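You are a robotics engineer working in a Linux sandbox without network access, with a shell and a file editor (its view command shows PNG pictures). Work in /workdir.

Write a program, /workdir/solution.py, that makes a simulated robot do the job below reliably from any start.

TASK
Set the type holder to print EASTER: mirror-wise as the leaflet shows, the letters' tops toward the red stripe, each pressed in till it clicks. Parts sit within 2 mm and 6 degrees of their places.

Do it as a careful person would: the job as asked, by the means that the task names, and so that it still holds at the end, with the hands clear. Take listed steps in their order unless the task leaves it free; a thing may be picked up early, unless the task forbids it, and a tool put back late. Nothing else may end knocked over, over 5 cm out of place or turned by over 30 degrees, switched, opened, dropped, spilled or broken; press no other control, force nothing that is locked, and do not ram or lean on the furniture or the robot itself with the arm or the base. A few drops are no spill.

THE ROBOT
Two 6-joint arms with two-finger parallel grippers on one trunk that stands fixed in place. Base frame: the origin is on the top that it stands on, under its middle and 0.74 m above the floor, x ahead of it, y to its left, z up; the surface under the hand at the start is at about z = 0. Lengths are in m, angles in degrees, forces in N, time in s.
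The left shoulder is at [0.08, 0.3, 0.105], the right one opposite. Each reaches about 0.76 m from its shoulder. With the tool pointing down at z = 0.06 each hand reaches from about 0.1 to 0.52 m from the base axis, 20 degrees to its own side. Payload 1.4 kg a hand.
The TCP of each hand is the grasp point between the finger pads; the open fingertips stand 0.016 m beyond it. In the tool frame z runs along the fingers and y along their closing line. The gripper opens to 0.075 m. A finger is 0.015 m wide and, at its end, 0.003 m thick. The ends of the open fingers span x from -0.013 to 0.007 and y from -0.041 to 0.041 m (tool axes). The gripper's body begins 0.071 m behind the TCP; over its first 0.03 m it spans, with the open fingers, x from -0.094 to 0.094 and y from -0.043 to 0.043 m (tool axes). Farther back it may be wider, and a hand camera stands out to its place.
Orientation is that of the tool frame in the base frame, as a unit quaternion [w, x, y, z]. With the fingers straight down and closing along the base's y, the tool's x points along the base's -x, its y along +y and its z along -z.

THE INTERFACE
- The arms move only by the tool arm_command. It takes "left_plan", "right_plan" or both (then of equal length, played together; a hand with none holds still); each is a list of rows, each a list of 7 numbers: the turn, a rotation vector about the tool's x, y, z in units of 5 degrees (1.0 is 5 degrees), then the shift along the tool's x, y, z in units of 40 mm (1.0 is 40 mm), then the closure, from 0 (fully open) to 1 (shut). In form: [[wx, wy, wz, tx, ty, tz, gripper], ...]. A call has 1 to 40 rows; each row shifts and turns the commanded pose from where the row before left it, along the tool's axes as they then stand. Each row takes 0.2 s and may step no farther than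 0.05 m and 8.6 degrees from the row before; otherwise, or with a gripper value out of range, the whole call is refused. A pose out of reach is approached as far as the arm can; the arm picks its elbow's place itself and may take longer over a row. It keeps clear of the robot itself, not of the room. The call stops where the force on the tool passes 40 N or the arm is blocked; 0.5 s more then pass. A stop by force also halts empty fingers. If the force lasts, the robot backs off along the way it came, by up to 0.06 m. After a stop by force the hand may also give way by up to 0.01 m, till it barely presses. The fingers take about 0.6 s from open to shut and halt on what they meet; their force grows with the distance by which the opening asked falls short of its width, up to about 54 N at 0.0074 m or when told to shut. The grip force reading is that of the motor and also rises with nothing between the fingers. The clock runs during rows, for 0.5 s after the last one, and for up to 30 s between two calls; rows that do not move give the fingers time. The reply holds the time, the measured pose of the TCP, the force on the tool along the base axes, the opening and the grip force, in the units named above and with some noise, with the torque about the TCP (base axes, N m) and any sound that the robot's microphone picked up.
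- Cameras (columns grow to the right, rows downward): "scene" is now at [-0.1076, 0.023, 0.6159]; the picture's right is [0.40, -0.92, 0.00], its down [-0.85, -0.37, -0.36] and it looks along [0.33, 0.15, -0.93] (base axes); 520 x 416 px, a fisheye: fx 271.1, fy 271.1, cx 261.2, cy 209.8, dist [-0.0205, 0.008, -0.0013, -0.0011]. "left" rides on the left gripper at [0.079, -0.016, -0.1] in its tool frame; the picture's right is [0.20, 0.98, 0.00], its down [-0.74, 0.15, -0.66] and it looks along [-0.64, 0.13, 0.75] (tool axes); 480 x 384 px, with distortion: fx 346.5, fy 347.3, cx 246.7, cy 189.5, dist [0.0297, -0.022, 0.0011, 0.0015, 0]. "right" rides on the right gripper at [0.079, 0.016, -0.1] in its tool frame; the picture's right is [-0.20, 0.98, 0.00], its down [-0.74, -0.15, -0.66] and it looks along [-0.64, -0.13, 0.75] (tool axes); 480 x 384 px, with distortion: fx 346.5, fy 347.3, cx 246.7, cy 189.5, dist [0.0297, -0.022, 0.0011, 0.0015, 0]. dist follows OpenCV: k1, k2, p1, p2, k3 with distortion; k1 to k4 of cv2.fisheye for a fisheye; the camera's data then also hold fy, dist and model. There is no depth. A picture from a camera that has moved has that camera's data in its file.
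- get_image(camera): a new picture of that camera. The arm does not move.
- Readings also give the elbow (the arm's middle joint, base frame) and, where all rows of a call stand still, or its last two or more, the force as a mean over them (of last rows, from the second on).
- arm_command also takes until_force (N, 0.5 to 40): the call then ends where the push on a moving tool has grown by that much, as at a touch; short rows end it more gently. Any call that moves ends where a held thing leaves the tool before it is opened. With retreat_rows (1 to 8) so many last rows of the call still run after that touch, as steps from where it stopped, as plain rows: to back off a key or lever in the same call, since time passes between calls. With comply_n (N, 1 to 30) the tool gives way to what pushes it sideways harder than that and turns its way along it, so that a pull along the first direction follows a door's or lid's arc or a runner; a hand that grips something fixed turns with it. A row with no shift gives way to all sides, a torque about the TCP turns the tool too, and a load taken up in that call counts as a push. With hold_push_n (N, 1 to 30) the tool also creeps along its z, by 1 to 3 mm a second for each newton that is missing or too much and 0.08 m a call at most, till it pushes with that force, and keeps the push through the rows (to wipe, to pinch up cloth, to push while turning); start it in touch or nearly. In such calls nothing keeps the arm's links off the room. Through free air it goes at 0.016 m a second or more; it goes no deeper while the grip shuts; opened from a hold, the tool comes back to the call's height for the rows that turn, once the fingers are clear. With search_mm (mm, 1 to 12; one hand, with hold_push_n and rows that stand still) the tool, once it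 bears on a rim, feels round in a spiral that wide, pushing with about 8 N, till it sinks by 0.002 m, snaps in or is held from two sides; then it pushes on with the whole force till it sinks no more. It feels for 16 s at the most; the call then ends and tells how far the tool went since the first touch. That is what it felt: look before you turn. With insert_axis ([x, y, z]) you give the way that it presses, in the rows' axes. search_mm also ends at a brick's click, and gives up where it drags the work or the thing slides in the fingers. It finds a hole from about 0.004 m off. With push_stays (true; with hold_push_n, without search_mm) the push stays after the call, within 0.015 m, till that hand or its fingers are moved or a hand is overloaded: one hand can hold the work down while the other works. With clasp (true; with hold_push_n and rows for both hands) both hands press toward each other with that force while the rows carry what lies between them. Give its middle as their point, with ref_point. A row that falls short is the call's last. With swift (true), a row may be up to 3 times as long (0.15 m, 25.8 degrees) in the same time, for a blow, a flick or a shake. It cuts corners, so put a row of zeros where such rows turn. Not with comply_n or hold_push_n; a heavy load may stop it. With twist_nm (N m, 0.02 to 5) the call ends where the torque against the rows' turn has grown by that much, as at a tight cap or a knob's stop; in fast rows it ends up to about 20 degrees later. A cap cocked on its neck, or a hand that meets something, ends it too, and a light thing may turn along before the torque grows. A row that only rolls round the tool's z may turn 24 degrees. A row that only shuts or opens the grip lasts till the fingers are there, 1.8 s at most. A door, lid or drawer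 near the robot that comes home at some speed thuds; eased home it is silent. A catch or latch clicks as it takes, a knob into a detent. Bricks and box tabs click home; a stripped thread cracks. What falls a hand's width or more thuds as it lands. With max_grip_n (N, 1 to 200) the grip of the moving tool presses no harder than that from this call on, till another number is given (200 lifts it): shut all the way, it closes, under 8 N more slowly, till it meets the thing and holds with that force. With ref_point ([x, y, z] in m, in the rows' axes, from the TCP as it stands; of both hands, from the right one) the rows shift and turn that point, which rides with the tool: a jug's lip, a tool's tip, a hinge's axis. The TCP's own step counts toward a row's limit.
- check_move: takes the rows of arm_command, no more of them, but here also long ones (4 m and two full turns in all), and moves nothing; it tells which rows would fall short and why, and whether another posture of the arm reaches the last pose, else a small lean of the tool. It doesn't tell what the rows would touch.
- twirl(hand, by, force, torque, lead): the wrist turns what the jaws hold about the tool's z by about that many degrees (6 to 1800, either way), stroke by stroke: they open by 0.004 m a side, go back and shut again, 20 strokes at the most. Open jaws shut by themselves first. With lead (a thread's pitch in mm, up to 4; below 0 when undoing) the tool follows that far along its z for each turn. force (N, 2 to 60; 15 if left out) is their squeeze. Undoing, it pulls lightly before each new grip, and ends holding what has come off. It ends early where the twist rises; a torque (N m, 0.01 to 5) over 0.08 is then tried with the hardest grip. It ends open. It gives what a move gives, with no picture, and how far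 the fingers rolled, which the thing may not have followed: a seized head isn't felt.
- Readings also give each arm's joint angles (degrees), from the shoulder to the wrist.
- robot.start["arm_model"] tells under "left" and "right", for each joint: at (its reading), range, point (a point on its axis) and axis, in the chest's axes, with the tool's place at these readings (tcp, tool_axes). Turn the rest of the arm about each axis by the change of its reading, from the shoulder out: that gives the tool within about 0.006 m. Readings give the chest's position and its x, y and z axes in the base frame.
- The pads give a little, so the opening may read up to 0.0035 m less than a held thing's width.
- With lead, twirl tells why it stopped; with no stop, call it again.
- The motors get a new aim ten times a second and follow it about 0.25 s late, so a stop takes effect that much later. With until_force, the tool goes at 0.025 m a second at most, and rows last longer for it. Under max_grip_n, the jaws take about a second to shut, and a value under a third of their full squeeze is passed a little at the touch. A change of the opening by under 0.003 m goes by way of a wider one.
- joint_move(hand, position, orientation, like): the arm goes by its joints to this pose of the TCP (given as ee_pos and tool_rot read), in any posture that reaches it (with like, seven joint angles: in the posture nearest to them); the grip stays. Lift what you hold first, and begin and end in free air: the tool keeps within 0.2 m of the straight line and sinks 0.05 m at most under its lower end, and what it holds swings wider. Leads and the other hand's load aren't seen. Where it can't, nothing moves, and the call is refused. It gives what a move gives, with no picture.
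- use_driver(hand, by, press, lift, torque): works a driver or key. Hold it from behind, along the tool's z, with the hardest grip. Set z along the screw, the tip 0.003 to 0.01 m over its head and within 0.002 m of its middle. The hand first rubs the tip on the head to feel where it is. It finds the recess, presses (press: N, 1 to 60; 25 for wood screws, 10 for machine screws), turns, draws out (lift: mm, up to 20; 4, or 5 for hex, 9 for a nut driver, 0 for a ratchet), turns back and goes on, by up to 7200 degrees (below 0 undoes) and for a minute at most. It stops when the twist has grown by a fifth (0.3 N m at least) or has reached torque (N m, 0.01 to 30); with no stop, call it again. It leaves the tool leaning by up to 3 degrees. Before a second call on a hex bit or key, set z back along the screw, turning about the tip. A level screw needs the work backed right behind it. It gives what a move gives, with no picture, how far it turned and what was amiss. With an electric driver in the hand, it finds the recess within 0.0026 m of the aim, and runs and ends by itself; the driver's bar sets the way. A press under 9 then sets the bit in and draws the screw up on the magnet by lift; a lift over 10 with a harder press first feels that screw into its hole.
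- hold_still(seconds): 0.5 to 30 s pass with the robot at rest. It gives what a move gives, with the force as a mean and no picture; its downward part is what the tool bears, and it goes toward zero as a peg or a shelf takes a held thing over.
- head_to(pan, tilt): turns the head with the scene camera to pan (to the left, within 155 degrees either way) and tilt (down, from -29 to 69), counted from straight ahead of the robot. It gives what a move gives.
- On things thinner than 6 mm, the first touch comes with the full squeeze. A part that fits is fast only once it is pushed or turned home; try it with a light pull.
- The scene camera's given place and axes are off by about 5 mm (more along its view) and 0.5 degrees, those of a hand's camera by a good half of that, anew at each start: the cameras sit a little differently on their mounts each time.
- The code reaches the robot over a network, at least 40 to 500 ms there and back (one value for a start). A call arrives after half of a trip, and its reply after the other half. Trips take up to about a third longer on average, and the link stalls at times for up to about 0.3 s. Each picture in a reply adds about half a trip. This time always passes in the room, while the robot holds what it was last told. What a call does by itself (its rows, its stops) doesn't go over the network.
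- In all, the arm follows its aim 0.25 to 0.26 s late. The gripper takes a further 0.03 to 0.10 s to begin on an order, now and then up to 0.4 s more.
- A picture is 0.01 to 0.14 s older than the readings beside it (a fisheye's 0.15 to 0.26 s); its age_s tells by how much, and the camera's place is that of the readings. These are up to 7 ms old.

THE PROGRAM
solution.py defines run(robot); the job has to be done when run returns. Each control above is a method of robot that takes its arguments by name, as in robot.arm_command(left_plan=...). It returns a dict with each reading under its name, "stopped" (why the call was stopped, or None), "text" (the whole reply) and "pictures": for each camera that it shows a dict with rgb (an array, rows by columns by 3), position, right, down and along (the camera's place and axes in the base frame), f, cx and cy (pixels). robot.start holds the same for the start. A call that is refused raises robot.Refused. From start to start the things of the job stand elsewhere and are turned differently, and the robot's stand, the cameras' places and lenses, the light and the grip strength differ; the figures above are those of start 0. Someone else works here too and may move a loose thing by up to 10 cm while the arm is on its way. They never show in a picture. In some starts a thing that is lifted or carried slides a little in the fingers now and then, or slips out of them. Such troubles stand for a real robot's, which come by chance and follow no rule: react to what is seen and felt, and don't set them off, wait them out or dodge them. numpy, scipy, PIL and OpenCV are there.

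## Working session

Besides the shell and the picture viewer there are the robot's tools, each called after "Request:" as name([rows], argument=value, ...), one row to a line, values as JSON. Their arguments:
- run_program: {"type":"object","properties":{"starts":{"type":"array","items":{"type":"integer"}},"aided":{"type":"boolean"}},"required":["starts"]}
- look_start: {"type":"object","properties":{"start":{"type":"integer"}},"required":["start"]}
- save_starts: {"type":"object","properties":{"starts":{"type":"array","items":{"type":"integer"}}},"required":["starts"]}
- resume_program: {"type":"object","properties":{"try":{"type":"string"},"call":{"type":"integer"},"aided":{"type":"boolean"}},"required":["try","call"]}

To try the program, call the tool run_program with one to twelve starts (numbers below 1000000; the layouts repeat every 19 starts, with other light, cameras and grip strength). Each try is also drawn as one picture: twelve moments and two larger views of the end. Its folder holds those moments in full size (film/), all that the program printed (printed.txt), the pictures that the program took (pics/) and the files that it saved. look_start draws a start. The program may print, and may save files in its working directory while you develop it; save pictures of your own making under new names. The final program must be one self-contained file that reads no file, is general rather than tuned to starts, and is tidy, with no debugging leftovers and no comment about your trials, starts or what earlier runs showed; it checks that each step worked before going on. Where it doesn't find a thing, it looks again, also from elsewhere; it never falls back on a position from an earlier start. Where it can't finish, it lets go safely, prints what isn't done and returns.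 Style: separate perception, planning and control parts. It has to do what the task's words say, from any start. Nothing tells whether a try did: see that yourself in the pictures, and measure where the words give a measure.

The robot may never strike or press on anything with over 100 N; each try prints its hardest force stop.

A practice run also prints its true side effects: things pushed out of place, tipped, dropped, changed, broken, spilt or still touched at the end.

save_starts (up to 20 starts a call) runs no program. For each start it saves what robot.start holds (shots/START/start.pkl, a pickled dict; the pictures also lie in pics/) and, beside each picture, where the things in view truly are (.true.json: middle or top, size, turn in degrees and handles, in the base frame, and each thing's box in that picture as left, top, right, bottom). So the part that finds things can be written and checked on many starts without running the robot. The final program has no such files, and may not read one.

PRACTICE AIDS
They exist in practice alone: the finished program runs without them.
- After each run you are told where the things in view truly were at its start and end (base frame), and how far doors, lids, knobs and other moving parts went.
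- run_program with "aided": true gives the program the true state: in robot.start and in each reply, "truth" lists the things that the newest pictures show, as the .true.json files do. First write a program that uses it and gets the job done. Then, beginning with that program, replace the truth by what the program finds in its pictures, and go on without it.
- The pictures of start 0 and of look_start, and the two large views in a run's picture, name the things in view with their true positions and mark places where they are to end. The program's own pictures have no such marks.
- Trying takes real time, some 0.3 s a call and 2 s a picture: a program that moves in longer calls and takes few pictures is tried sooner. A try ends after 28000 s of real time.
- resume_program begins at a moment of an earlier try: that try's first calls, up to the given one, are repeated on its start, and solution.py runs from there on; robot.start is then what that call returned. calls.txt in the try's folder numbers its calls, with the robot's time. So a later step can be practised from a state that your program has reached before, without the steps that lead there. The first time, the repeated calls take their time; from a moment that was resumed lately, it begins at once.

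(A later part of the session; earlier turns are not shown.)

View /workdir/view/m.png

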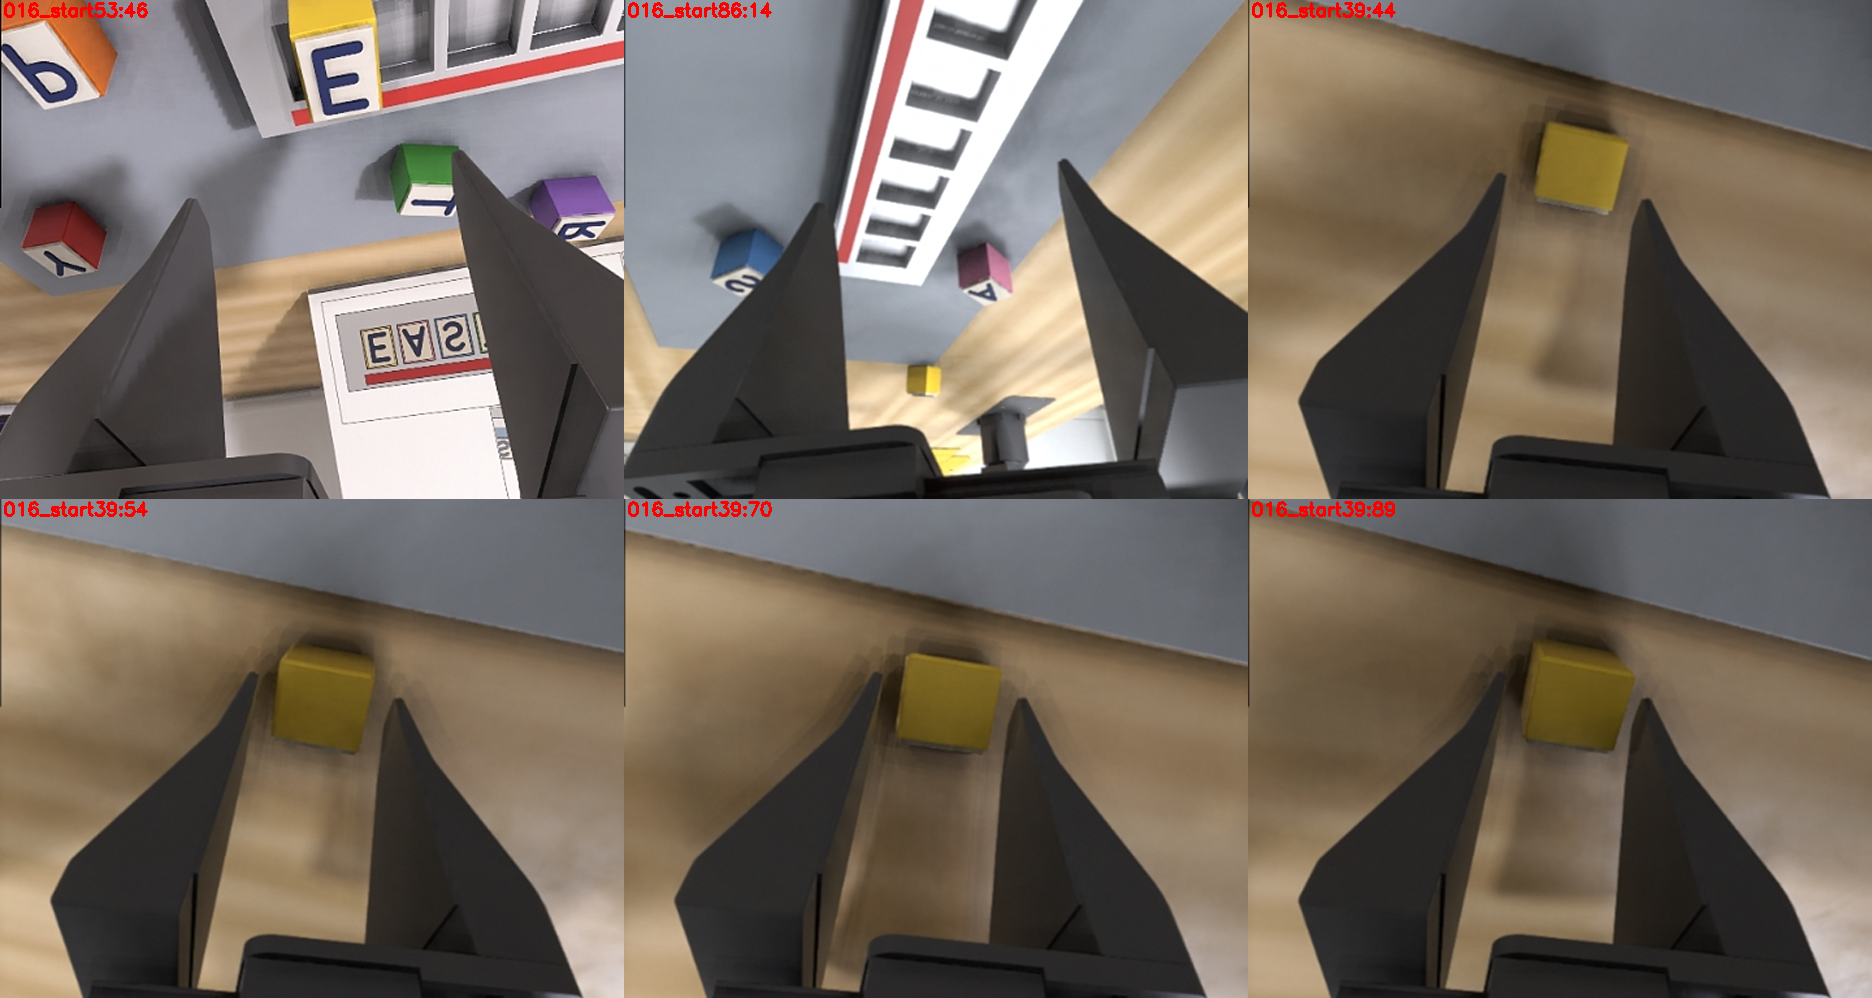

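```bash
cd /workdir; wc -l dev/p*.py solution.py; cat dev/build.sh; cat dev/p0*.py dev/p1*.py dev/p2*.py
```

```text
     9 dev/p0_doc.py
   142 dev/p1_geometry.py
   306 dev/p2_models.py
   442 dev/p3_perception.py
    70 dev/p4_scene.py
    71 dev/p5_arm.py
   254 dev/p6_plan.py
   555 dev/p7_control.py
  1862 solution.py
  3711 total
cd /workdir; python3 - "$@" <<'PY'
import sys,glob
parts=[open(f).read().strip('\n') for f in sorted(glob.glob('dev/p[0-9]_*.py'))]+[open('dev/'+a+'.py').read() for a in sys.argv[1:]]
s='\n\n\n'.join(parts).replace('"""\n\n\nimport','"""\n\nimport')+'\n'
compile(s,'solution.py','exec'); open('solution.py','w').write(s)
PY
"""Sets a word in a type holder with two arms.

The scene camera finds the holder and the letter blocks roughly. Each hand learns its own errors
from a few looks at the holder, and measures a block by fitting its shape to the hand's picture.
A block that can't be seated as it lies is put down and taken anew. It goes into its slot corner
first, slides along the rim till the walls guide it, and is pressed till it clicks.

The parts, in this order: geometry, shapes, the state of the table, perception, planning, control.
"""
import functools
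import itertools
from dataclasses import dataclass, field

import cv2
import numpy as np
from scipy import ndimage
from scipy.optimize import least_squares
from scipy.spatial.transform import Rotation

# ======================================================================================
# Geometry. Poses are 4 x 4 matrices or arrays of them; lengths are in m, angles in degrees.
# ======================================================================================

MM = 0.001
X, Y, Z = np.eye(3)


def unit(vectors):
    vectors = np.asarray(vectors, float)
    return vectors / np.maximum(np.linalg.norm(vectors, axis=-1, keepdims=True), 1e-12)


def pose_of(rotation=np.eye(3), position=(0, 0, 0)):
    pose = np.zeros(np.broadcast_shapes(np.shape(rotation)[:-2], np.shape(position)[:-1]) + (4, 4))
    pose[..., :3, :3], pose[..., :3, 3], pose[..., 3, 3] = rotation, position, 1
    return pose


def shift(offset):
    return pose_of(position=offset)


def turn(axis, degrees, about=(0, 0, 0)):
    cross, angle = np.cross(np.eye(3), axis), np.radians(degrees)[..., None, None]
    rotation = np.eye(3) + np.sin(angle) * cross + (1 - np.cos(angle)) * (cross @ cross)
    return pose_of(rotation, about - rotation @ about)


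def inverse(pose):
    rotation = np.swapaxes(pose[..., :3, :3], -1, -2)
    return pose_of(rotation, -(rotation @ pose[..., :3, 3:])[..., 0])


def apply(pose, points):
    offset = pose[..., None, :3, 3] if np.ndim(points) > 1 else pose[..., :3, 3]
    return np.asarray(points, float) @ np.swapaxes(pose[..., :3, :3], -1, -2) + offset


def twist_pose(twist):
    """The pose for a rotation vector (radians) and a shift."""
    return pose_of(cv2.Rodrigues(np.array(twist[:3], float))[0], twist[3:6])


def pose_twist(pose):
    return np.concatenate([Rotation.from_matrix(pose[..., :3, :3]).as_rotvec(), pose[..., :3, 3]], -1)


def pose_gap(first, second):
    """Distance and angle between two poses."""
    twist = pose_twist(inverse(first) @ second)
    return np.linalg.norm(twist[..., 3:], axis=-1), np.degrees(np.linalg.norm(twist[..., :3], axis=-1))


def is_near(first, second, distance, angle):
    return bool(np.all(np.array(pose_gap(first, second)) < (distance, angle)))


def angle_about(axis, start, end):
    """The turn about axis that brings start nearest to end."""
    across = np.sum(start * end, -1) - np.sum(start * axis, -1) * np.sum(end * axis, -1)
    return np.degrees(np.arctan2(np.sum(np.cross(start, end) * axis, -1), across))


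def wrap(degrees):
    return (degrees + 180) % 360 - 180


def levelled(pose, height):
    """The pose stood upright at a height."""
    return shift([*pose[:2, 3], height]) @ turn(Z, angle_about(Z, X, pose[:3, 0]))


def box_corners(low, high):
    return np.array(list(itertools.product(*zip(low, high))), float)


def tool_pose(position, yaw, pitch=0.0):
    """Fingers down; the hand's camera looks toward yaw, and the more steeply with more pitch."""
    return shift(position) @ turn(Z, yaw) @ turn(Y, 180 + pitch)


class Kinematics:
    """One arm: a turntable, three parallel joints and a two-axis wrist."""

    def __init__(self, model, chest):
        moving = [i for i, axis in enumerate(model["axis"]) if np.any(axis)]
        self.at = np.array(model["at"])[moving]
        self.limits = np.array(model["range"])[moving]
        self.points = apply(chest, np.array(model["point"])[moving])
        self.axes = unit(np.array(model["axis"])[moving]) @ chest[:3, :3].T
        rotation = Rotation.from_matrix(np.array(model["tool_axes"]).T).as_matrix()
        self.tool = chest @ pose_of(rotation, model["tcp"])
        self.wrist = self.points[5] + self.axes[5] * ((self.points[4] - self.points[5]) @ self.axes[5])

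    def links(self, joints):
        """How far each link has moved from the model's posture."""
        angles = np.moveaxis(joints - self.at, -1, 0)
        return list(itertools.accumulate(map(turn, self.axes, angles, self.points), np.matmul))

    def forward(self, joints):
        return self.links(joints)[-1] @ self.tool

    def solve(self, tool):
        """The joint angles for a pose of the tool, elbow up; NaN where it is too far off."""
        points, axes, normal = self.points, self.axes, self.axes[1]
        motion = tool @ inverse(self.tool)
        swing = angle_about(axes[0], self.wrist - points[0], apply(motion, self.wrist) - points[0])
        motion = turn(axes[0], -swing, points[0]) @ motion
        roll_axis = motion[..., :3, :3] @ axes[5]
        pitch = angle_about(normal, axes[5], roll_axis)
        pitched = turn(normal, pitch)
        bend = angle_about(apply(pitched, axes[4]), apply(pitched, axes[5]), roll_axis)
        rest = turn(axes[4], -bend) @ inverse(pitched) @ motion
        roll = angle_about(axes[5], axes[4], rest[..., :3, :3] @ axes[4])

        span = apply(motion, self.wrist) + apply(pitched, points[3] - self.wrist) - points[1]
        upper, fore = points[2] - points[1], points[3] - points[2]
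        a, b, c = (np.linalg.norm(side, axis=-1) for side in (upper, fore, span))
        cosine = (c * c - a * a - b * b) / (2 * a * b)
        elbow = np.degrees(np.arccos(np.where(np.abs(cosine) < 1, cosine, np.nan)))
        elbow -= angle_about(normal, upper, fore)
        shoulder = angle_about(normal, upper + apply(turn(normal, elbow), fore), span)
        return wrap(self.at + np.stack([swing, shoulder, elbow, pitch - shoulder - elbow, bend, roll], -1))

    def margin(self, joints):
        """How many degrees the joint nearest to its end has left; a stretched arm counts as at an end."""
        room = np.minimum(joints - self.limits[:, 0], self.limits[:, 1] - joints).min(-1)
        upper, fore = np.diff(self.points[1:4], axis=0)
        bend = np.radians(joints[..., 2] - self.at[2] + angle_about(self.axes[1], upper, fore))
        reserve = 2 * np.linalg.norm(upper) * (1 - np.cos(bend / 2))
        return np.nan_to_num(np.minimum(room, reserve / (2 * MM) - 3), nan=-90.0)
# ======================================================================================
# The shapes of the things and of the hand.
# ======================================================================================


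@dataclass
class Edges:
    """Points on an object's edges; cue names the picture channel that rises toward inward, or is "any"."""

    points: np.ndarray
    along: np.ndarray
    inward: np.ndarray
    cue: np.ndarray

    def __add__(self, other):
        return Edges(*(np.concatenate(pair) for pair in zip(vars(self).values(), vars(other).values())))

    def __getitem__(self, chosen):
        return Edges(*(values[chosen] for values in vars(self).values()))

    def shifted(self, offset):
        return Edges(self.points + offset, self.along, self.inward, self.cue)


def line_edges(start, end, inward, cue, spacing=1.5 * MM, trim=1.0 * MM):
    start, end = np.asarray(start, float), np.asarray(end, float)
    length, along = np.linalg.norm(end - start), unit(end - start)
    steps = np.linspace(trim, length - trim, max(2, int(length / spacing)))
    count = (len(steps), 1)
    return Edges(start + steps[:, None] * along, np.tile(along, count), np.tile(inward, count),
                 np.full(len(steps), cue, "U8"))


def rectangle_edges(centre, half_size, cue, sign=1, spacing=1.5 * MM):
    """A level rectangle whose cue is higher inside (sign 1) or outside (sign -1)."""
    corners = centre + np.array([[1, 1, 0], [-1, 1, 0], [-1, -1, 0], [1, -1, 0]]) * [*half_size, 0]
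    sides = [line_edges(a, b, sign * unit(centre - (a + b) / 2), cue, spacing)
             for a, b in zip(corners, np.roll(corners, -1, 0))]
    return sum(sides[1:], sides[0])


# The holder's frame: origin in the middle of its top, y toward the red stripe, z up.
WORD = "EASTER"
HOLDER_HALF = np.array([95, 28]) * MM
HOLDER_HEIGHT = 22 * MM
BOARD_THICKNESS = 6 * MM
BOARD_HALF = np.array([280, 120]) * MM
HOLDER_TOP = BOARD_THICKNESS + HOLDER_HEIGHT
SLOT_HALF = np.array([11.4, 14.4]) * MM
SLOT_DEPTH = 8 * MM
STRIPE_MIDDLE = np.array([0, 21.6, 0.1]) * MM
STRIPE_HALF = np.array([81, 3.5]) * MM
# Type is set from right to left, so that its print reads from left to right.
SLOT_MIDDLES = np.array([[27 * MM * ((len(WORD) - 1) / 2 - i), 0, 0] for i in range(len(WORD))])

STRIPE_EDGES = rectangle_edges(STRIPE_MIDDLE, STRIPE_HALF, "red", spacing=2 * MM)
HOLDER_EDGES = sum((rectangle_edges(middle, SLOT_HALF, "light", -1, 2.5 * MM) for middle in SLOT_MIDDLES),
                   STRIPE_EDGES + rectangle_edges(np.zeros(3), HOLDER_HALF, "light", spacing=2.5 * MM))

BOARD_EDGES = (rectangle_edges(np.zeros(3), BOARD_HALF, "grey", spacing=8 * MM)
               + rectangle_edges(np.zeros(3), BOARD_HALF, "dark", spacing=16 * MM))

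# The leaflet's frame: origin in the middle of its foot, y toward its back.
LEAFLET_SIZE = np.array([420, 297]) * MM
LEAFLET_LEAN = 63
LEAFLET_EDGES = sum((line_edges(start, end, inward, cue, spacing=8 * MM) for cue in ("grey", "light")
                     for start, end, inward in (((-0.21, 0, 0), (0.21, 0, 0), Y), ((-0.21, 0, 0), (-0.22, 0.07, 0), X),
                                                ((0.21, 0, 0), (0.22, 0.07, 0), -X))), BOARD_EDGES[:0])

# A block's frame: origin in its middle, y toward the letter's top, z out of the letter's face.
BLOCK_HALF = np.array([11, 14, 13.5]) * MM
BODY_BOX = (-BLOCK_HALF, np.array([11, 14, 10.55]) * MM)
PAD_BOX = (np.array([-10, -13, 10.55]) * MM, np.array([10, 13, 12.85]) * MM)
GLYPH_TOP = 13.65 * MM
STROKE_RADIUS = 1.4 * MM
BODY_ROUNDING = 0.5 * MM
BLOCK_CORNERS = box_corners(-BLOCK_HALF, BLOCK_HALF)
ROUGH_BLOCK_HALF = np.array([22, 22, 15]) * MM
# The six ways to rest, upright first.
RESTING = [np.eye(4), turn(Y, 90), turn(Y, -90), turn(X, 90), turn(X, -90), turn(Y, 180)]
LEANING = [turn(axis, angle) @ rest for rest in RESTING for axis in (X, Y) for angle in (-28, 28)]
# Body colours as log(red / green) and log(green / blue). Y and P are spare letters.
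BODY_CHROMA = {"E": (0.17, 0.90), "A": (0.42, -0.14), "S": (-0.35, -0.30), "T": (-0.50, 0.63),
               "R": (0.25, -0.43), "Y": (0.88, 0.05), "P": (0.57, 0.57)}
WOOD_CHROMA = np.array([0.22, 0.39])


def arc(centre, radii, start, end):
    angles = np.radians(np.linspace(start, end, 20))
    return [tuple(point) for point in centre + radii * np.c_[np.cos(angles), np.sin(angles)]]


# The middle lines of the mirrored letters, in mm.
GLYPHS = {
    "E": [[(-5, 9), (5, 9), (5, -9), (-5, -9)], [(5, 0), (-3.3, 0)]],
    "A": [[(-6.5, -9), (0, 9), (6.5, -9)], [(-4.5, -3.5), (4.5, -3.5)]],
    "S": [arc((0, 4.5), (5.1, 4.5), 152, -90) + arc((0, -4.5), (5.1, 4.5), 90, 332)[1:]],
    "T": [[(-6.3, 9), (6.3, 9)], [(0, 9), (0, -9)]],
    "R": [[(5, -9), (5, 9)] + arc((-0.3, 4.2), (5.2, 4.8), 90, 270) + [(5, -0.6)], [(0, -0.6), (-6, -9)]],
    "Y": [[(-6, 9), (0, 0), (6, 9)], [(0, 0), (0, -9)]],
    "P": [[(5, -9), (5, 9)] + arc((-0.3, 4), (5.2, 5), 90, 270) + [(5, -1)]],
}
TURNABLE = "S"  # reads the same after half a turn


def stroke_offsets(letter, points):
    """The way from the nearest middle line of a letter to each point."""
    lines = [np.array(stroke) * MM for stroke in GLYPHS[letter]]
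    starts = np.concatenate([line[:-1] for line in lines])
    runs = np.concatenate([np.diff(line, axis=0) for line in lines])
    offsets = points[:, None] - starts
    offsets = offsets - np.clip(np.sum(offsets * runs, 2) / np.sum(runs * runs, 1), 0, 1)[..., None] * runs
    return offsets[np.arange(len(points)), np.argmin(np.linalg.norm(offsets, axis=2), 1)]


@functools.cache
def glyph_outline(letter):
    """Points on a letter's outline and their outward normals."""
    grid = np.stack(np.meshgrid(*(np.arange(-half, half, 0.1 * MM) for half in PAD_BOX[1][:2])), -1)
    inked = np.linalg.norm(stroke_offsets(letter, grid.reshape(-1, 2)), axis=1) < STROKE_RADIUS
    contours = cv2.findContours(inked.reshape(grid.shape[:2]).astype(np.uint8), cv2.RETR_LIST,
                                cv2.CHAIN_APPROX_NONE)[0]
    columns, rows = np.concatenate([contour[::9, 0] for contour in contours]).T
    offsets = stroke_offsets(letter, grid[rows, columns])
    points = grid[rows, columns] - offsets + STROKE_RADIUS * unit(offsets)
    return np.pad(points, ((0, 0), (0, 1))), np.pad(unit(offsets), ((0, 0), (0, 1)))


@functools.cache
def glyph_probes(letter):
    """Pairs of points across a letter's outline: the ones on the letter, and the ones beside it."""
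    points, normals = glyph_outline(letter)
    pairs = points + (GLYPH_TOP - 0.4 * MM) * Z + np.multiply.outer([-1.1 * MM, 1.3 * MM], normals)
    return pairs[:, np.linalg.norm(stroke_offsets(letter, pairs[1, :, :2]), axis=1) > STROKE_RADIUS + MM]


def glyph_edges(letter, eye):
    """The outline of the raised letter as it is seen from a point in the block's frame."""
    points, normals = glyph_outline(letter)
    heights = np.where(normals @ eye > 0, PAD_BOX[1][2], GLYPH_TOP)
    return Edges(points + heights[:, None] * Z, np.cross(normals, Z), -normals, np.full(len(points), "dark", "U8"))


def face_shown(pose):
    """The cosine of the angle under which a camera sees the letter of a block at this pose."""
    return unit(inverse(pose)[:3, 3] - GLYPH_TOP * Z)[2]


def body_lines(letter, eye):
    """The outline and the creases of the coloured body, as seen from a point in the block's frame."""
    middle, half = np.mean(BODY_BOX, 0), (BODY_BOX[1] - BODY_BOX[0]) / 2
    for along, first, second in ((X, Y, Z), (Y, X, Z), (Z, X, Y)):
        for a, b in itertools.product((first, -first), (second, -second)):
            point = middle + (a + b) * half
            facing = unit(eye - point) @ np.array([a, b]).T
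            if facing[1] > 0 and b[2] > 0:
                continue
            if facing.prod() < 0:
                outward = unit(np.cross(along, eye - point))
                outward, cue = outward * np.sign(outward @ (a + b)), letter
            elif facing.min() > 0.2:
                outward, cue = unit(a + b), "any"
            else:
                continue
            point = point + BODY_ROUNDING * (outward - a - b)
            yield line_edges(point - along * half, point + along * half, -outward, cue, trim=2 * MM)


def pad_lines(letter, eye):
    """The edges of the pale pad under the letter, as seen from a point in the block's frame."""
    half = PAD_BOX[1]
    for outward, along in ((X, Y), (-X, Y), (Y, X), (-Y, X)):
        top, foot = (outward + Z) * half, outward * half + Z * PAD_BOX[0]
        side_shown, top_shown = unit(eye - top) @ np.array([outward, Z]).T
        if side_shown > 0.15 and eye[2] > foot[2]:
            yield line_edges(foot - along * half, foot + along * half, outward, letter)
        if side_shown > 0.5 and -0.7 * side_shown < top_shown < 0.2:
            yield line_edges(top - along * half, top + along * half, -Z, "any", spacing=MM)
        if side_shown < 0 and top_shown > 0.25:
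            yield line_edges(top - along * half, top + along * half, -outward, "light")


def block_edges(letter, pose):
    """The edges that a camera sees of a block at this pose in its frame."""
    eye = inverse(pose)[:3, 3]
    lines = [*body_lines(letter, eye), *pad_lines(letter, eye)] + [glyph_edges(letter, eye)] * int(face_shown(pose) > 0.25)
    return sum(lines[1:], lines[0])


def half_height(pose):
    """How far a block at this pose reaches below its middle."""
    return np.abs(pose[..., 2, :3]) @ BLOCK_HALF


def seated_pose(holder, slot):
    return holder @ shift(SLOT_MIDDLES[slot] + (BLOCK_HALF[2] - SLOT_DEPTH) * Z)


# A finger as cross-sections (z, least x, most x, inner y, outer y), y counted from its pad.
FINGER_SECTIONS = np.array([[16, -6, 7, 0, 3], [8, -13, 7, 0, 4], [-11, -36, 7, 0, 7.5],
                            [-48, -85, 8, 3, 27], [-62, -90, 8, 5, 27]]) * MM
FINGER_TIP = FINGER_SECTIONS[0, 0]
FINGER_APEX = np.array([6.5, 1.7, 15.8]) * MM  # the point of a finger that its camera sees outermost
FULL_OPENING = 75 * MM
HAND_BODY = (np.array([-92, -70, -100]) * MM, np.array([10, 70, -62]) * MM)
CAMERA_BODY = (np.array([-22, -22, -26]) * MM, np.array([22, 22, 0]) * MM)
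WRIST_BODY = (np.array([-40, -35, -35]) * MM, np.array([115, 35, 90]) * MM)  # outward, sideways, up
# The robot's own fixed parts as boxes: the head's pole with its foot, and each arm's plate and turntable.
ROBOT_BOXES = [(shift([0, y, 0]) @ shift(x * X), np.array(half) * MM) for x, y, half in (
    (0, 0, (28, 28, 700)), (0, 0, (45, 45, 50)), (0.06, 0.3, (36, 100, 12)), (0.06, -0.3, (36, 100, 12)),
    (0.06, 0.3, (40, 40, 140)), (0.06, -0.3, (40, 40, 140)))]


def finger_parts(opening):
    """The corners of convex pieces that make up both fingers, in the tool's frame."""
    parts = []
    for side in (1, -1):
        rings = [[[x, side * (opening / 2 + y), z] for x in (back, front) for y in (inner, outer)]
                 for z, back, front, inner, outer in FINGER_SECTIONS]
        parts += [np.array(lower + upper) for lower, upper in zip(rings, rings[1:])]
    return parts


@functools.cache
def hand_points(opening):
    """Points all over the edges of the fingers and of the gripper's body, in the tool's frame."""
    heights = np.r_[np.linspace(16, -11, 7), np.linspace(-17, -62, 7)] * MM
    sections = [np.interp(-heights, -FINGER_SECTIONS[:, 0], column) for column in FINGER_SECTIONS.T]
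    fingers = [[x, side * (opening / 2 + y), z] for z, back, front, inner, outer in zip(*sections)
               for x in (back, front) for y in (inner, outer) for side in (1, -1)]
    return np.r_[fingers, box_grid(*HAND_BODY, (5, 6, 2))]


def box_grid(low, high, counts):
    return np.array(list(itertools.product(*map(np.linspace, low, high, counts))))


# ======================================================================================
# What is known of the table.
# ======================================================================================


@dataclass(eq=False)
class Block:
    """A loose block. It is exact once a hand has seen it close up, and read if its letter showed."""

    letter: str
    pose: np.ndarray
    exact: bool = False
    read: bool = False
    quality: float = 0.0

    @property
    def place(self):
        return self.pose[:3, 3]


@dataclass
class World:
    """The poses of the holder, the board and the leaflet, the loose blocks and the filled slots."""

    holder: np.ndarray = None
    board: np.ndarray = None
    leaflet: np.ndarray = None
    blocks: list = field(default_factory=list)
    filled: set = field(default_factory=set)

    def supports(self):
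        """The things on which a block may lie, as boxes: (pose of the middle, half size)."""
        boxes = [(shift(-Z), np.array([3, 3, 1]))]
        for top, half, height in ((self.board, BOARD_HALF, BOARD_THICKNESS), (self.holder, HOLDER_HALF, HOLDER_HEIGHT)):
            if top is not None:
                boxes.append((top @ shift(-height / 2 * Z), np.r_[half, height / 2]))
        return boxes + [(seated_pose(self.holder, slot), BLOCK_HALF) for slot in self.filled]

    def obstacles(self, without=None):
        boxes = self.supports()
        boxes += [(block.pose, BLOCK_HALF if block.exact else ROUGH_BLOCK_HALF)
                  for block in self.blocks if block is not without]
        if self.leaflet is not None:
            half = np.r_[LEAFLET_SIZE / 2, 50 * MM]
            boxes.append((self.leaflet @ turn(X, LEAFLET_LEAN) @ shift(half * [0, 1, -1]), half + 4 * MM))
        return boxes

    def floor_height(self, points):
        return np.max([np.all(np.abs(apply(inverse(pose), points))[..., :2] < half[:2], -1) * (pose[2, 3] + half[2])
                       for pose, half in self.supports()], 0)

    def note(self, block):
        """Puts a block that was seen in place of what was thought to lie there."""
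        self.forget(block.place, 20 * MM)
        self.blocks = [other for other in self.blocks if other.exact or other.letter != block.letter
                       or np.linalg.norm(other.place - block.place) > 35 * MM] + [block]

    def forget(self, place, radius):
        self.blocks = [block for block in self.blocks if np.linalg.norm((block.place - place)[:2]) > radius]


def clearances(boxes, points):
    """How far each cloud of points (the last two axes) keeps off each box."""
    points, gaps = np.swapaxes(points, -1, -2).astype(np.float32), []
    for pose, half in boxes:
        back = inverse(pose).astype(np.float32)
        outside = np.abs(back[:3, :3] @ points + back[:3, 3:]) - np.float32(half)[:, None]
        gaps.append(outside.max(-2).min(-1))
    return np.stack(gaps, -1)
```

```bash
cd /workdir; cat dev/p3*.py
```

```text
# ======================================================================================
# Perception.
# ======================================================================================

USUAL_WHITE = (0.04, 0.03)


class View:
    """One picture, with its lens, its colour channels and the pixels that something hides."""

    def __init__(self, picture, white=USUAL_WHITE):
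        self.white = np.array(white, np.float32)
        self.rgb = picture["rgb"].astype(np.float32)
        axes = np.array([picture[name] for name in ("right", "down", "along")]).T
        self.read_pose = pose_of(Rotation.from_matrix(axes).as_matrix(), picture["position"])
        self.focal = np.array([picture["f"], picture.get("fy", picture["f"])])
        self.centre = np.array([picture["cx"], picture["cy"]])
        self.dist = np.array(picture.get("dist", np.zeros(5)), float)
        self.fisheye = picture.get("model") == "fisheye"
        self.hidden = np.ones(self.rgb.shape[:2], np.uint8)
        self.hidden[3:-3, 3:-3] = 0
        self.channels = {}

    def project(self, points):
        """Pixels of points that are given in the camera's frame."""
        flat = points[..., :2] / np.maximum(points[..., 2:], 0.01)
        squared = np.sum(flat * flat, -1, keepdims=True)
        if self.fisheye:
            radius = np.sqrt(squared) + 1e-9
            angle = np.arctan(radius)
            flat = flat * angle * np.polyval([*self.dist[::-1], 1], angle ** 2) / radius
        else:
            k1, k2, p1, p2, k3 = self.dist
            squared = np.minimum(squared, 1.5)
            tangential = 2 * flat * (flat @ [p2, p1])[..., None] + squared * [p2, p1]
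            flat = flat * np.polyval([k3, k2, k1, 1], squared) + tangential
        return flat * self.focal + self.centre

    def rays(self, pixels):
        """Directions of pixels in the camera's frame."""
        flat = ((np.asarray(pixels, float) - self.centre) / self.focal).reshape(-1, 1, 2)
        undistort = cv2.fisheye.undistortPoints if self.fisheye else cv2.undistortPoints
        flat = undistort(flat, np.eye(3), self.dist).reshape(-1, 2)
        return unit(np.c_[flat, np.ones(len(flat))])

    def on_level(self, camera, pixels, height):
        """Where the rays of pixels meet a level plane, for a camera at this pose."""
        rays = self.rays(pixels) @ camera[:3, :3].T
        return camera[:3, 3] + rays * ((height - camera[2, 3]) / np.minimum(rays[:, 2:], -1e-3))

    def outline(self, points, grow=0):
        """The mask of a convex body with these corners (camera frame), grown by some pixels."""
        mask = np.zeros_like(self.hidden)
        hull = cv2.convexHull(np.round(np.clip(self.project(points), -4000, 4000)).astype(np.int32))
        cv2.fillConvexPoly(mask, hull, 1)
        if grow:
            cv2.polylines(mask, [hull], True, 1, 2 * grow)
        return mask

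    def smooth(self):
        return cv2.GaussianBlur(self.rgb, (0, 0), 0.6)

    def chroma(self):
        return -np.diff(np.log(self.smooth + 12), axis=2) - self.white

    def channel(self, cue):
        """An image that is high where the picture is light, dark, grey, red or of a letter's colour."""
        if cue not in self.channels:
            if cue in BODY_CHROMA:
                hue = unit(BODY_CHROMA[cue])
                values = self.chroma @ hue - 0.7 * np.abs(self.chroma @ [-hue[1], hue[0]])
            elif cue == "grey":
                values = -self.chroma @ unit(WOOD_CHROMA)
            elif cue == "any":
                values = 0.6 * np.log(self.smooth + 12)
            elif cue == "red":
                values = np.log(self.smooth + 25) @ [1, -0.5, -0.5]
            else:
                values = np.sqrt(self.smooth.mean(2) + 10) * {"light": 0.2, "dark": -0.2}[cue]
            self.channels[cue] = values.astype(np.float32)
        return self.channels[cue]

    def unlike_wood(self):
        share = np.clip(self.chroma @ WOOD_CHROMA / (WOOD_CHROMA @ WOOD_CHROMA), 0, 1)
        return np.clip((np.linalg.norm(self.chroma - share[..., None] * WOOD_CHROMA, axis=2) - 0.05) / 0.06, 0, 1)

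    def likeness(self, letter):
        """From 0 to 1: whether each pixel has the colour of this letter's body."""
        colour = np.array(BODY_CHROMA[letter])
        hue = unit(colour)
        depth = self.chroma @ hue / np.linalg.norm(colour)
        off_hue = np.degrees(np.abs(np.arctan2(self.chroma @ [-hue[1], hue[0]], self.chroma @ hue)))
        likeness = np.clip((depth - 0.42) / 0.16, 0, 1) * np.clip((22 - off_hue) / 8, 0, 1) * self.unlike_wood
        return likeness.astype(np.float32)


def sample(image, pixels):
    """An image's values at pixels that lie between the grid's points."""
    flat = np.asarray(pixels, np.float32).reshape(len(pixels), -1, 2)
    values = cv2.remap(image, flat, None, cv2.INTER_LINEAR, borderMode=cv2.BORDER_REPLICATE)
    return values.reshape(np.shape(pixels)[:-1] + image.shape[2:])


@dataclass
class Fit:
    """A pose in the camera's frame, with the share and the number of its edge points that were seen."""

    pose: np.ndarray
    support: float = 0.0
    count: int = 0


def projected_edges(view, edges, pose):
    """The pixels of edge points and the edges' inward normals in the picture."""
    pixels = view.project(apply(pose, edges.points))
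    along, inward = (view.project(apply(pose, edges.points + 0.1 * MM * way)) - pixels for way in (edges.along, edges.inward))
    normals = unit(along)[:, ::-1] * [1, -1]
    return pixels, normals * np.where(np.sum(normals * inward, 1) < 0, -1, 1)[:, None]


def edge_rises(view, cues, pixels, normals, span):
    """How much each point's cue rises over a span along its normal, at each of its pixels (second axis)."""
    rises = np.zeros(pixels.shape[:2])
    for cue in set(cues):
        at, normal = pixels[cues == cue], normals[cues == cue, None]
        rise = sum(way * sample(view.channel(cue), at + way * span / 2 * normal + aside * normal[..., ::-1] * [1, -1])
                   for way in (1, -1) for aside in (-1, 0, 1)) / 3
        rises[cues == cue] = np.linalg.norm(rise, axis=2) if cue == "any" else rise
    return rises


def find_edges(view, edges, pose, reach, hidden):
    """Looks across each visible edge point for the picture's edge, up to reach pixels away."""
    hidden = hidden.astype(np.float32)
    pixels, normals = projected_edges(view, edges, pose)
    usable = (sample(hidden, pixels) == 0) & ((edges.cue != "any") | (reach < 4.5))
    edges, pixels, normals = edges[usable], pixels[usable], normals[usable]
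    if not len(pixels):
        return edges, pixels, normals, np.zeros(0)
    steps = np.arange(-reach - 0.5, reach + 0.6, 0.5)
    across = pixels[:, None] + steps[:, None] * normals[:, None]
    rise = edge_rises(view, edges.cue, across, normals, 2)
    before, middle, after = rise[:, :-2], rise[:, 1:-1], rise[:, 2:]
    offsets = steps[1:-1]
    peaks = (middle > before) & (middle >= after) & (middle > 0)
    peaks &= sample(hidden, across[:, 1:-1]) == 0
    best = np.arange(len(pixels)), np.argmax(peaks * middle * np.exp(-(offsets / reach) ** 2), 1)
    bend = np.minimum(before[best] - 2 * middle[best] + after[best], -1e-6)
    offset = offsets[best[1]] + np.clip(0.25 * (before[best] - after[best]) / bend, -0.25, 0.25)
    strength = peaks[best] * np.clip((middle[best] - 0.02) / 0.1, 0, 1)
    return edges, pixels + offset[:, None] * normals, normals, strength


def fit_edges(view, edges_at, start, spread, reaches, hidden):
    """Moves a pose till the object's edges lie on the picture's.

    edges_at gives the edges for a pose; spread says how far the pose may be from start
    (turns and shifts along the object's axes).
    """
    pose = start
    stiffness = 1 / np.r_[np.radians(spread[:3]), spread[3:]]
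    nudges = [twist_pose(1e-5 * axis) for axis in np.eye(6)]
    for reach in reaches:
        edges, found, normals, strength = find_edges(view, edges_at(pose), pose, reach, hidden)
        if np.sum(strength) < 8:
            return Fit(pose)

        def misses(at):
            return np.sum((view.project(apply(at, edges.points)) - found) * normals, 1)

        for scale in reach * np.array([0.6, 0.35, 0.25]):
            miss = misses(pose)
            slopes = np.array([misses(pose @ nudge) - miss for nudge in nudges]).T / 1e-5
            weights = strength / (1 + (miss / scale) ** 2) ** 2 / (1 + scale) ** 2
            information = slopes.T * weights @ slopes
            pull = slopes.T @ (weights * miss) + stiffness ** 2 * pose_twist(inverse(start) @ pose)
            pose = pose @ twist_pose(-np.linalg.solve(information + np.diag(stiffness ** 2), pull))
    seen = (np.abs(misses(pose)) < 1) & (strength > 0.2)
    return Fit(pose, seen.mean(), int(seen.sum()))


def seated_mask(view, holder, slots, grow):
    """The pixels of the blocks in these slots; holder is the holder's pose in the camera's frame."""
    mask = np.zeros_like(view.hidden)
    for slot in slots:
        corners = apply(seated_pose(holder, slot), box_corners(SLOT_DEPTH * Z - BLOCK_HALF, BLOCK_HALF))
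        mask |= view.outline(corners, grow)
    return mask


def holder_edges(view, filled, holder):
    """The holder's edges that the seated blocks leave in sight and, from close up, their letters."""
    pixels = view.project(apply(holder, HOLDER_EDGES.points))
    edges = HOLDER_EDGES[sample(seated_mask(view, holder, filled, 2), pixels) == 0]
    for slot in filled:
        middle = seated_pose(np.eye(4), slot)[:3, 3]
        eye = inverse(holder)[:3, 3] - middle
        if STROKE_RADIUS * view.focal[0] / np.linalg.norm(eye) > 1.5:
            edges += glyph_edges(WORD[slot], eye)[::3].shifted(middle)
    return edges


def holder_evidence(view, filled, pose, hidden):
    """Rises with each of the holder's edge points that shows at this pose, and falls with each that doesn't."""
    return np.sum(find_edges(view, holder_edges(view, filled, pose), pose, 2, hidden)[3] - 0.35)


def fit_holder(view, guess, doubt, filled=(), covered=0):
    """The holder's pose in the camera's frame, from a guess that may be off by doubt (m)."""
    spread = np.array([350, 350, 400, 1, 1, 1]) * min(doubt, 10 * MM)
    pixels = max(3.0, 2.5 * doubt * view.focal[0] / np.linalg.norm(guess[:3, 3]))
    edges_at, hidden = functools.partial(holder_edges, view, filled), view.hidden | covered
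    start = fit_edges(view, lambda _: STRIPE_EDGES, guess, spread, np.geomspace(pixels, 2, 5),
                      hidden | seated_mask(view, guess, filled, 2)).pose
    slides = np.linspace(-1.5, 1.5, 1 + 2 * int(doubt / (3 * MM))) * doubt if doubt > 3 * MM else [0]
    starts = [start @ shift(slide * X) for slide in slides] + [guess] * bool(filled)
    poses = [fit_edges(view, edges_at, pose, spread, np.geomspace(min(pixels, 10), 1.5, 6), hidden).pose
             for pose in starts]
    best = max(poses, key=lambda pose: holder_evidence(view, filled, pose, hidden))
    return fit_edges(view, edges_at, best, spread, (2.5, 1.5, 1.5), hidden)


def is_off_by_a_slot(view, fit, filled, covered):
    """Whether the picture suits the holder better one slot along, as all slots look alike."""
    pitch = SLOT_MIDDLES[0] - SLOT_MIDDLES[1]
    rivals = [fit_edges(view, functools.partial(holder_edges, view, filled), fit.pose @ shift(way * pitch),
                        np.repeat([0.3, 0.5 * MM], 3), (1.5,), view.hidden | covered) for way in (1, -1)]
    return any(rival.count > fit.count + 8 and rival.support > fit.support for rival in rivals)


def white_point(view, holder):
    """The chroma of the grey holder, whose pose in the camera's frame is given."""
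    rim = np.c_[np.linspace(-1, 1, 60) * 90 * MM, np.full(60, -21 * MM), np.zeros(60)]
    pixels = view.project(apply(holder, rim))
    pixels = pixels[(sample(view.hidden, pixels) == 0) & (sample(view.rgb, pixels).max(1) < 245)]
    return view.white + np.median(sample(view.chroma, pixels), 0) if len(pixels) > 15 else view.white


def hide_hand(view, tool, opening):
    """Marks the pixels of the hand's own parts; tool is the tool's pose in the camera's frame."""
    for part in finger_parts(opening) + [box_corners(*HAND_BODY)]:
        view.hidden |= view.outline(apply(tool, part), 3)


def locate_tool(view, tool, opening):
    """Corrects the tool's pose in the frame of its camera by the two fingertips, or gives None."""
    apexes = apply(tool, [(FINGER_APEX + opening / 2 * Y) * [1, side, 1] for side in (1, -1)])
    grey = view.channel("dark") + 3 * view.channel("grey")
    steps = np.arange(-36, 36.1, 0.5)
    found = []
    for apex in apexes:
        pixel, inner = view.project(np.array([apex, apex - 10 * MM * tool[:3, 2]]))
        ahead = unit(pixel - inner)
        grid = pixel + steps[:, None, None] * ahead + steps[None, :, None] * (ahead[::-1] * [1, -1])
        patch = sample(grey, grid)
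        finger, ground = np.percentile(patch[:30], 90), np.median(patch[-40:])
        labels = ndimage.label(patch > (finger + ground) / 2)[0]
        rows, columns = np.nonzero(labels == labels[0, np.argmax(ndimage.uniform_filter1d(patch[0], 15))])
        end = rows >= rows.max() - 3
        if finger - ground < 0.3 or np.ptp(columns[end]) > 24 or rows.max() > len(steps) - 10:
            return None
        found.append(grid[rows.max(), round(columns[end].mean())])
    solution = least_squares(lambda offset: (view.project(apexes + offset * MM) - found).ravel(), np.zeros(3))
    if np.abs(solution.fun).max() > 2.5 or np.linalg.norm(solution.x) > 12:
        return None
    return shift(solution.x * MM) @ tool


def face_match(view, letter, pose):
    """From -1 to 1: whether the picture is darker on the letter than right beside it, in any light."""
    pixels = view.project(apply(pose, glyph_probes(letter)))
    shown = ~sample(view.hidden, pixels).any(0)
    if face_shown(pose) < 0.2 or shown.mean() < 0.4:
        return 0.0
    ink, pad = np.log(sample(view.smooth, pixels[:, shown]).mean(2) + 12)
    return np.mean(np.clip((pad - ink) / 0.3, -1, 1))


def reads_as(view, letter, pose):
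    """Whether the letter shows at this pose, and better so than upside down."""
    match = face_match(view, letter, pose)
    return match > 0.75 and (letter in TURNABLE or match > face_match(view, letter, pose @ turn(Z, 180)) + 0.1)


def shows_letter(view, letter, seat):
    """Whether this letter sits at a seat, which is given in the camera's frame."""
    fit = fit_edges(view, lambda pose: glyph_edges(letter, inverse(pose)[:3, 3]), seat, np.repeat([1.0, 0.5 * MM], 3),
                    (3, 2, 1.5), view.hidden)
    return is_near(fit.pose, seat, 2 * MM, 6) and reads_as(view, letter, fit.pose)


def body_mask(view, pose, window):
    """The pixels of a window (two slices) that the coloured body of a block would fill."""
    mask = np.zeros(view.hidden[window].shape, np.uint8)
    for box, value in ((BODY_BOX, 1), (PAD_BOX, 0))[:1 + (face_shown(pose) > 0)]:
        corners = view.project(apply(pose, box_corners(*box))) - (window[1].start, window[0].start)
        cv2.fillConvexPoly(mask, cv2.convexHull(np.round(corners * 8).astype(np.int32)), value, shift=3)
    return mask


def mask_middle(mask):
    moments = cv2.moments(mask)
    return np.array([moments["m10"], moments["m01"]]) / max(moments["m00"], 1e-6)


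def fit_block(view, letter, guess, reach):
    """The block near a guess of its pose in the camera's frame, or None; reach is in pixels."""
    fit = fit_edges(view, functools.partial(block_edges, letter), guess, np.repeat([6, 4 * MM], 3),
                    np.geomspace(reach, 1.5, 6), view.hidden)
    if fit.count < 30 or fit.support < 0.55:
        return None
    quality = fit.support + (face_match(view, letter, fit.pose) - 0.5) * (face_shown(fit.pose) > 0.25)
    return Block(letter, fit.pose, True, reads_as(view, letter, fit.pose), quality)


def window_round(view, point):
    """The part of the picture (two slices) in which a block at a point of the camera's frame lies."""
    radius = 42 * MM * view.focal[0] / np.linalg.norm(point)
    middle = np.clip(view.project(point)[::-1], 0, view.hidden.shape)
    return tuple(slice(max(0, int(at - radius)), int(at + radius)) for at in middle)


def slide_onto_edges(view, letter, pose, reach):
    """A block's pose shifted across the picture, by up to reach pixels, to where its edges suit best."""
    edges = block_edges(letter, pose)[::2]
    pixels, normals = projected_edges(view, edges, pose)
    slides = box_grid([-reach] * 2, [reach] * 2, [int(reach) + 1] * 2)
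    tried = pixels[:, None] + slides
    suits = np.clip(edge_rises(view, edges.cue, tried, normals, 3) / 0.2, -1, 1) * (sample(view.hidden, tried) == 0)
    return shift(np.r_[slides[np.argmax(suits.sum(0))] / view.focal * pose[2, 3], 0]) @ pose


def follow_block(view, letter, guess, axis):
    """The block near where it was, though it may have slid, or turned about an axis; or None."""
    def exceeds(block, with_letter, without):
        return block is not None and block.quality > (with_letter if face_shown(block.pose) > 0.35 else without)

    found = [fit_block(view, letter, guess, 8)]
    if not exceeds(found[0], 1.2, 0.85):
        for angle in (0, 12, -12, 24, -24, 36, -36):
            start = slide_onto_edges(view, letter, turn(axis, angle, guess[:3, 3]) @ guess, 36)
            found.append(fit_block(view, letter, start, 8))
    best = max(filter(None, found), key=lambda block: block.quality, default=None)
    return best if exceeds(best, 0.95, 0.62) else None


def settle_stand(block, sightings):
    """The block set on whichever face suits all these pictures, given as (view, camera), best."""
    def fits(pose):
        for view, camera in sightings:
            fit = fit_block(view, block.letter, slide_onto_edges(view, block.letter, inverse(camera) @ pose, 24), 8)
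            if fit:
                yield Block(block.letter, camera @ fit.pose, True, fit.read, fit.quality)

    body = shift(np.mean(BODY_BOX, 0))
    rivals = [list(fits(block.pose @ body @ rest @ turn(Z, yaw) @ inverse(body))) for rest in RESTING for yaw in (0, 90, 180, 270)]
    best = max(rivals, key=lambda seen: sum(fit.quality for fit in seen))
    return max(best, key=lambda fit: (fit.read, fit.quality), default=block)


def recognise_block(view, camera, world, letter, blob):
    """The block that explains a blob of its colour in a hand's picture, or None."""
    middle, to_camera = mask_middle(blob), inverse(camera)
    start = view.on_level(camera, middle, 20 * MM)[0]
    floor = world.floor_height(start)
    window = window_round(view, apply(to_camera, start))
    shown, observed = 1 - view.hidden[window], blob[window]

    def overlap(pose):
        predicted = body_mask(view, pose, window) & shown
        return np.sum(predicted & observed) / max(1, np.sum(predicted | observed))

    def guesses(rests):
        ranked = []
        for rest, yaw in itertools.product(range(len(rests)), range(0, 360, 10)):
            pose = turn(Z, yaw) @ rests[rest]
            height, aim = floor + half_height(pose), middle
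            for _ in range(3):
                pose[:3, 3] = view.on_level(camera, aim, height)[0]
                aim = aim + mask_middle(observed) - mask_middle(body_mask(view, to_camera @ pose, window) & shown)
            guess = to_camera @ pose
            ranked.append((overlap(guess) + 0.3 * face_match(view, letter, guess), rest, yaw, guess))
        chosen = []
        for _, rest, yaw, guess in sorted(ranked, key=lambda item: -item[0]):
            if len(chosen) < 20 and not any(rest == other and abs(wrap(yaw - at)) < 25 for other, at, _ in chosen):
                chosen.append((rest, yaw, guess))
        return [guess for _, _, guess in chosen]

    blocks = []
    for rests in (RESTING, LEANING):
        for guess in guesses(rests):
            block = fit_block(view, letter, guess, 8)
            if block and overlap(block.pose) > 0.55 and share_shown(view, block.pose) > 0.75:
                block.quality += overlap(block.pose)
                block.pose = camera @ block.pose
                afloat = abs(block.place[2] - half_height(block.pose) - world.floor_height(block.place))
                block.quality -= min(max(0, afloat - 7 * MM) / (50 * MM), 0.3)
                blocks.append(block)
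                if block.quality > 2.2:
                    return block
        if letter not in WORD or any(block.quality > 1.7 for block in blocks):
            break
    return max(blocks, key=lambda block: block.quality, default=None)


def share_shown(view, pose):
    """How much of a block at this pose in the camera's frame is in the picture and not hidden."""
    return np.mean(sample(view.hidden, view.project(apply(pose, box_grid(-BLOCK_HALF, BLOCK_HALF, (4, 4, 4))))) == 0)


def coloured_blobs(view, letter, excluded):
    labels, count = ndimage.label(ndimage.binary_opening((view.likeness(letter) > 0.5) & (excluded == 0)))
    sizes = np.bincount(labels.ravel())
    return [(labels == label).astype(np.uint8) for label in range(1, count + 1) if sizes[label] > 40]


def fixture_mask(view, camera, world, grow):
    """The pixels whose colours are not those of loose blocks: stripe, seated letters and leaflet."""
    holder = inverse(camera) @ world.holder
    stripe = STRIPE_MIDDLE + box_corners(-np.r_[STRIPE_HALF, 0], np.r_[STRIPE_HALF, 0])
    mask = view.outline(apply(holder, stripe), grow) | seated_mask(view, holder, world.filled, grow)
    if world.leaflet is not None:
        sheet = box_grid([-LEAFLET_SIZE[0] / 2, 10 * MM, 0], [LEAFLET_SIZE[0] / 2, LEAFLET_SIZE[1], 0], (12, 12, 1))
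        sheet = apply(inverse(camera) @ world.leaflet @ turn(X, LEAFLET_LEAN), sheet)
        if np.any(sheet[:, 2] > 0.03):
            mask |= view.outline(sheet[sheet[:, 2] > 0.03])
    return mask


def blocks_in_view(view, camera, world, place, radius):
    """The loose blocks round a place in a hand's picture; those that show badly are rough."""
    blocks, excluded = [], view.hidden | fixture_mask(view, camera, world, 4)
    for letter in BODY_CHROMA:
        for blob in coloured_blobs(view, letter, excluded):
            rough = view.on_level(camera, mask_middle(blob), 20 * MM)[0]
            area = blob.sum() * (np.linalg.norm(rough - camera[:3, 3]) / view.focal[0]) ** 2
            if 60 * MM * MM < area < 1800 * MM * MM and np.linalg.norm((rough - place)[:2]) < radius:
                blocks.append(recognise_block(view, camera, world, letter, blob))
    return sorted(filter(None, blocks), key=lambda block: block.quality)
```

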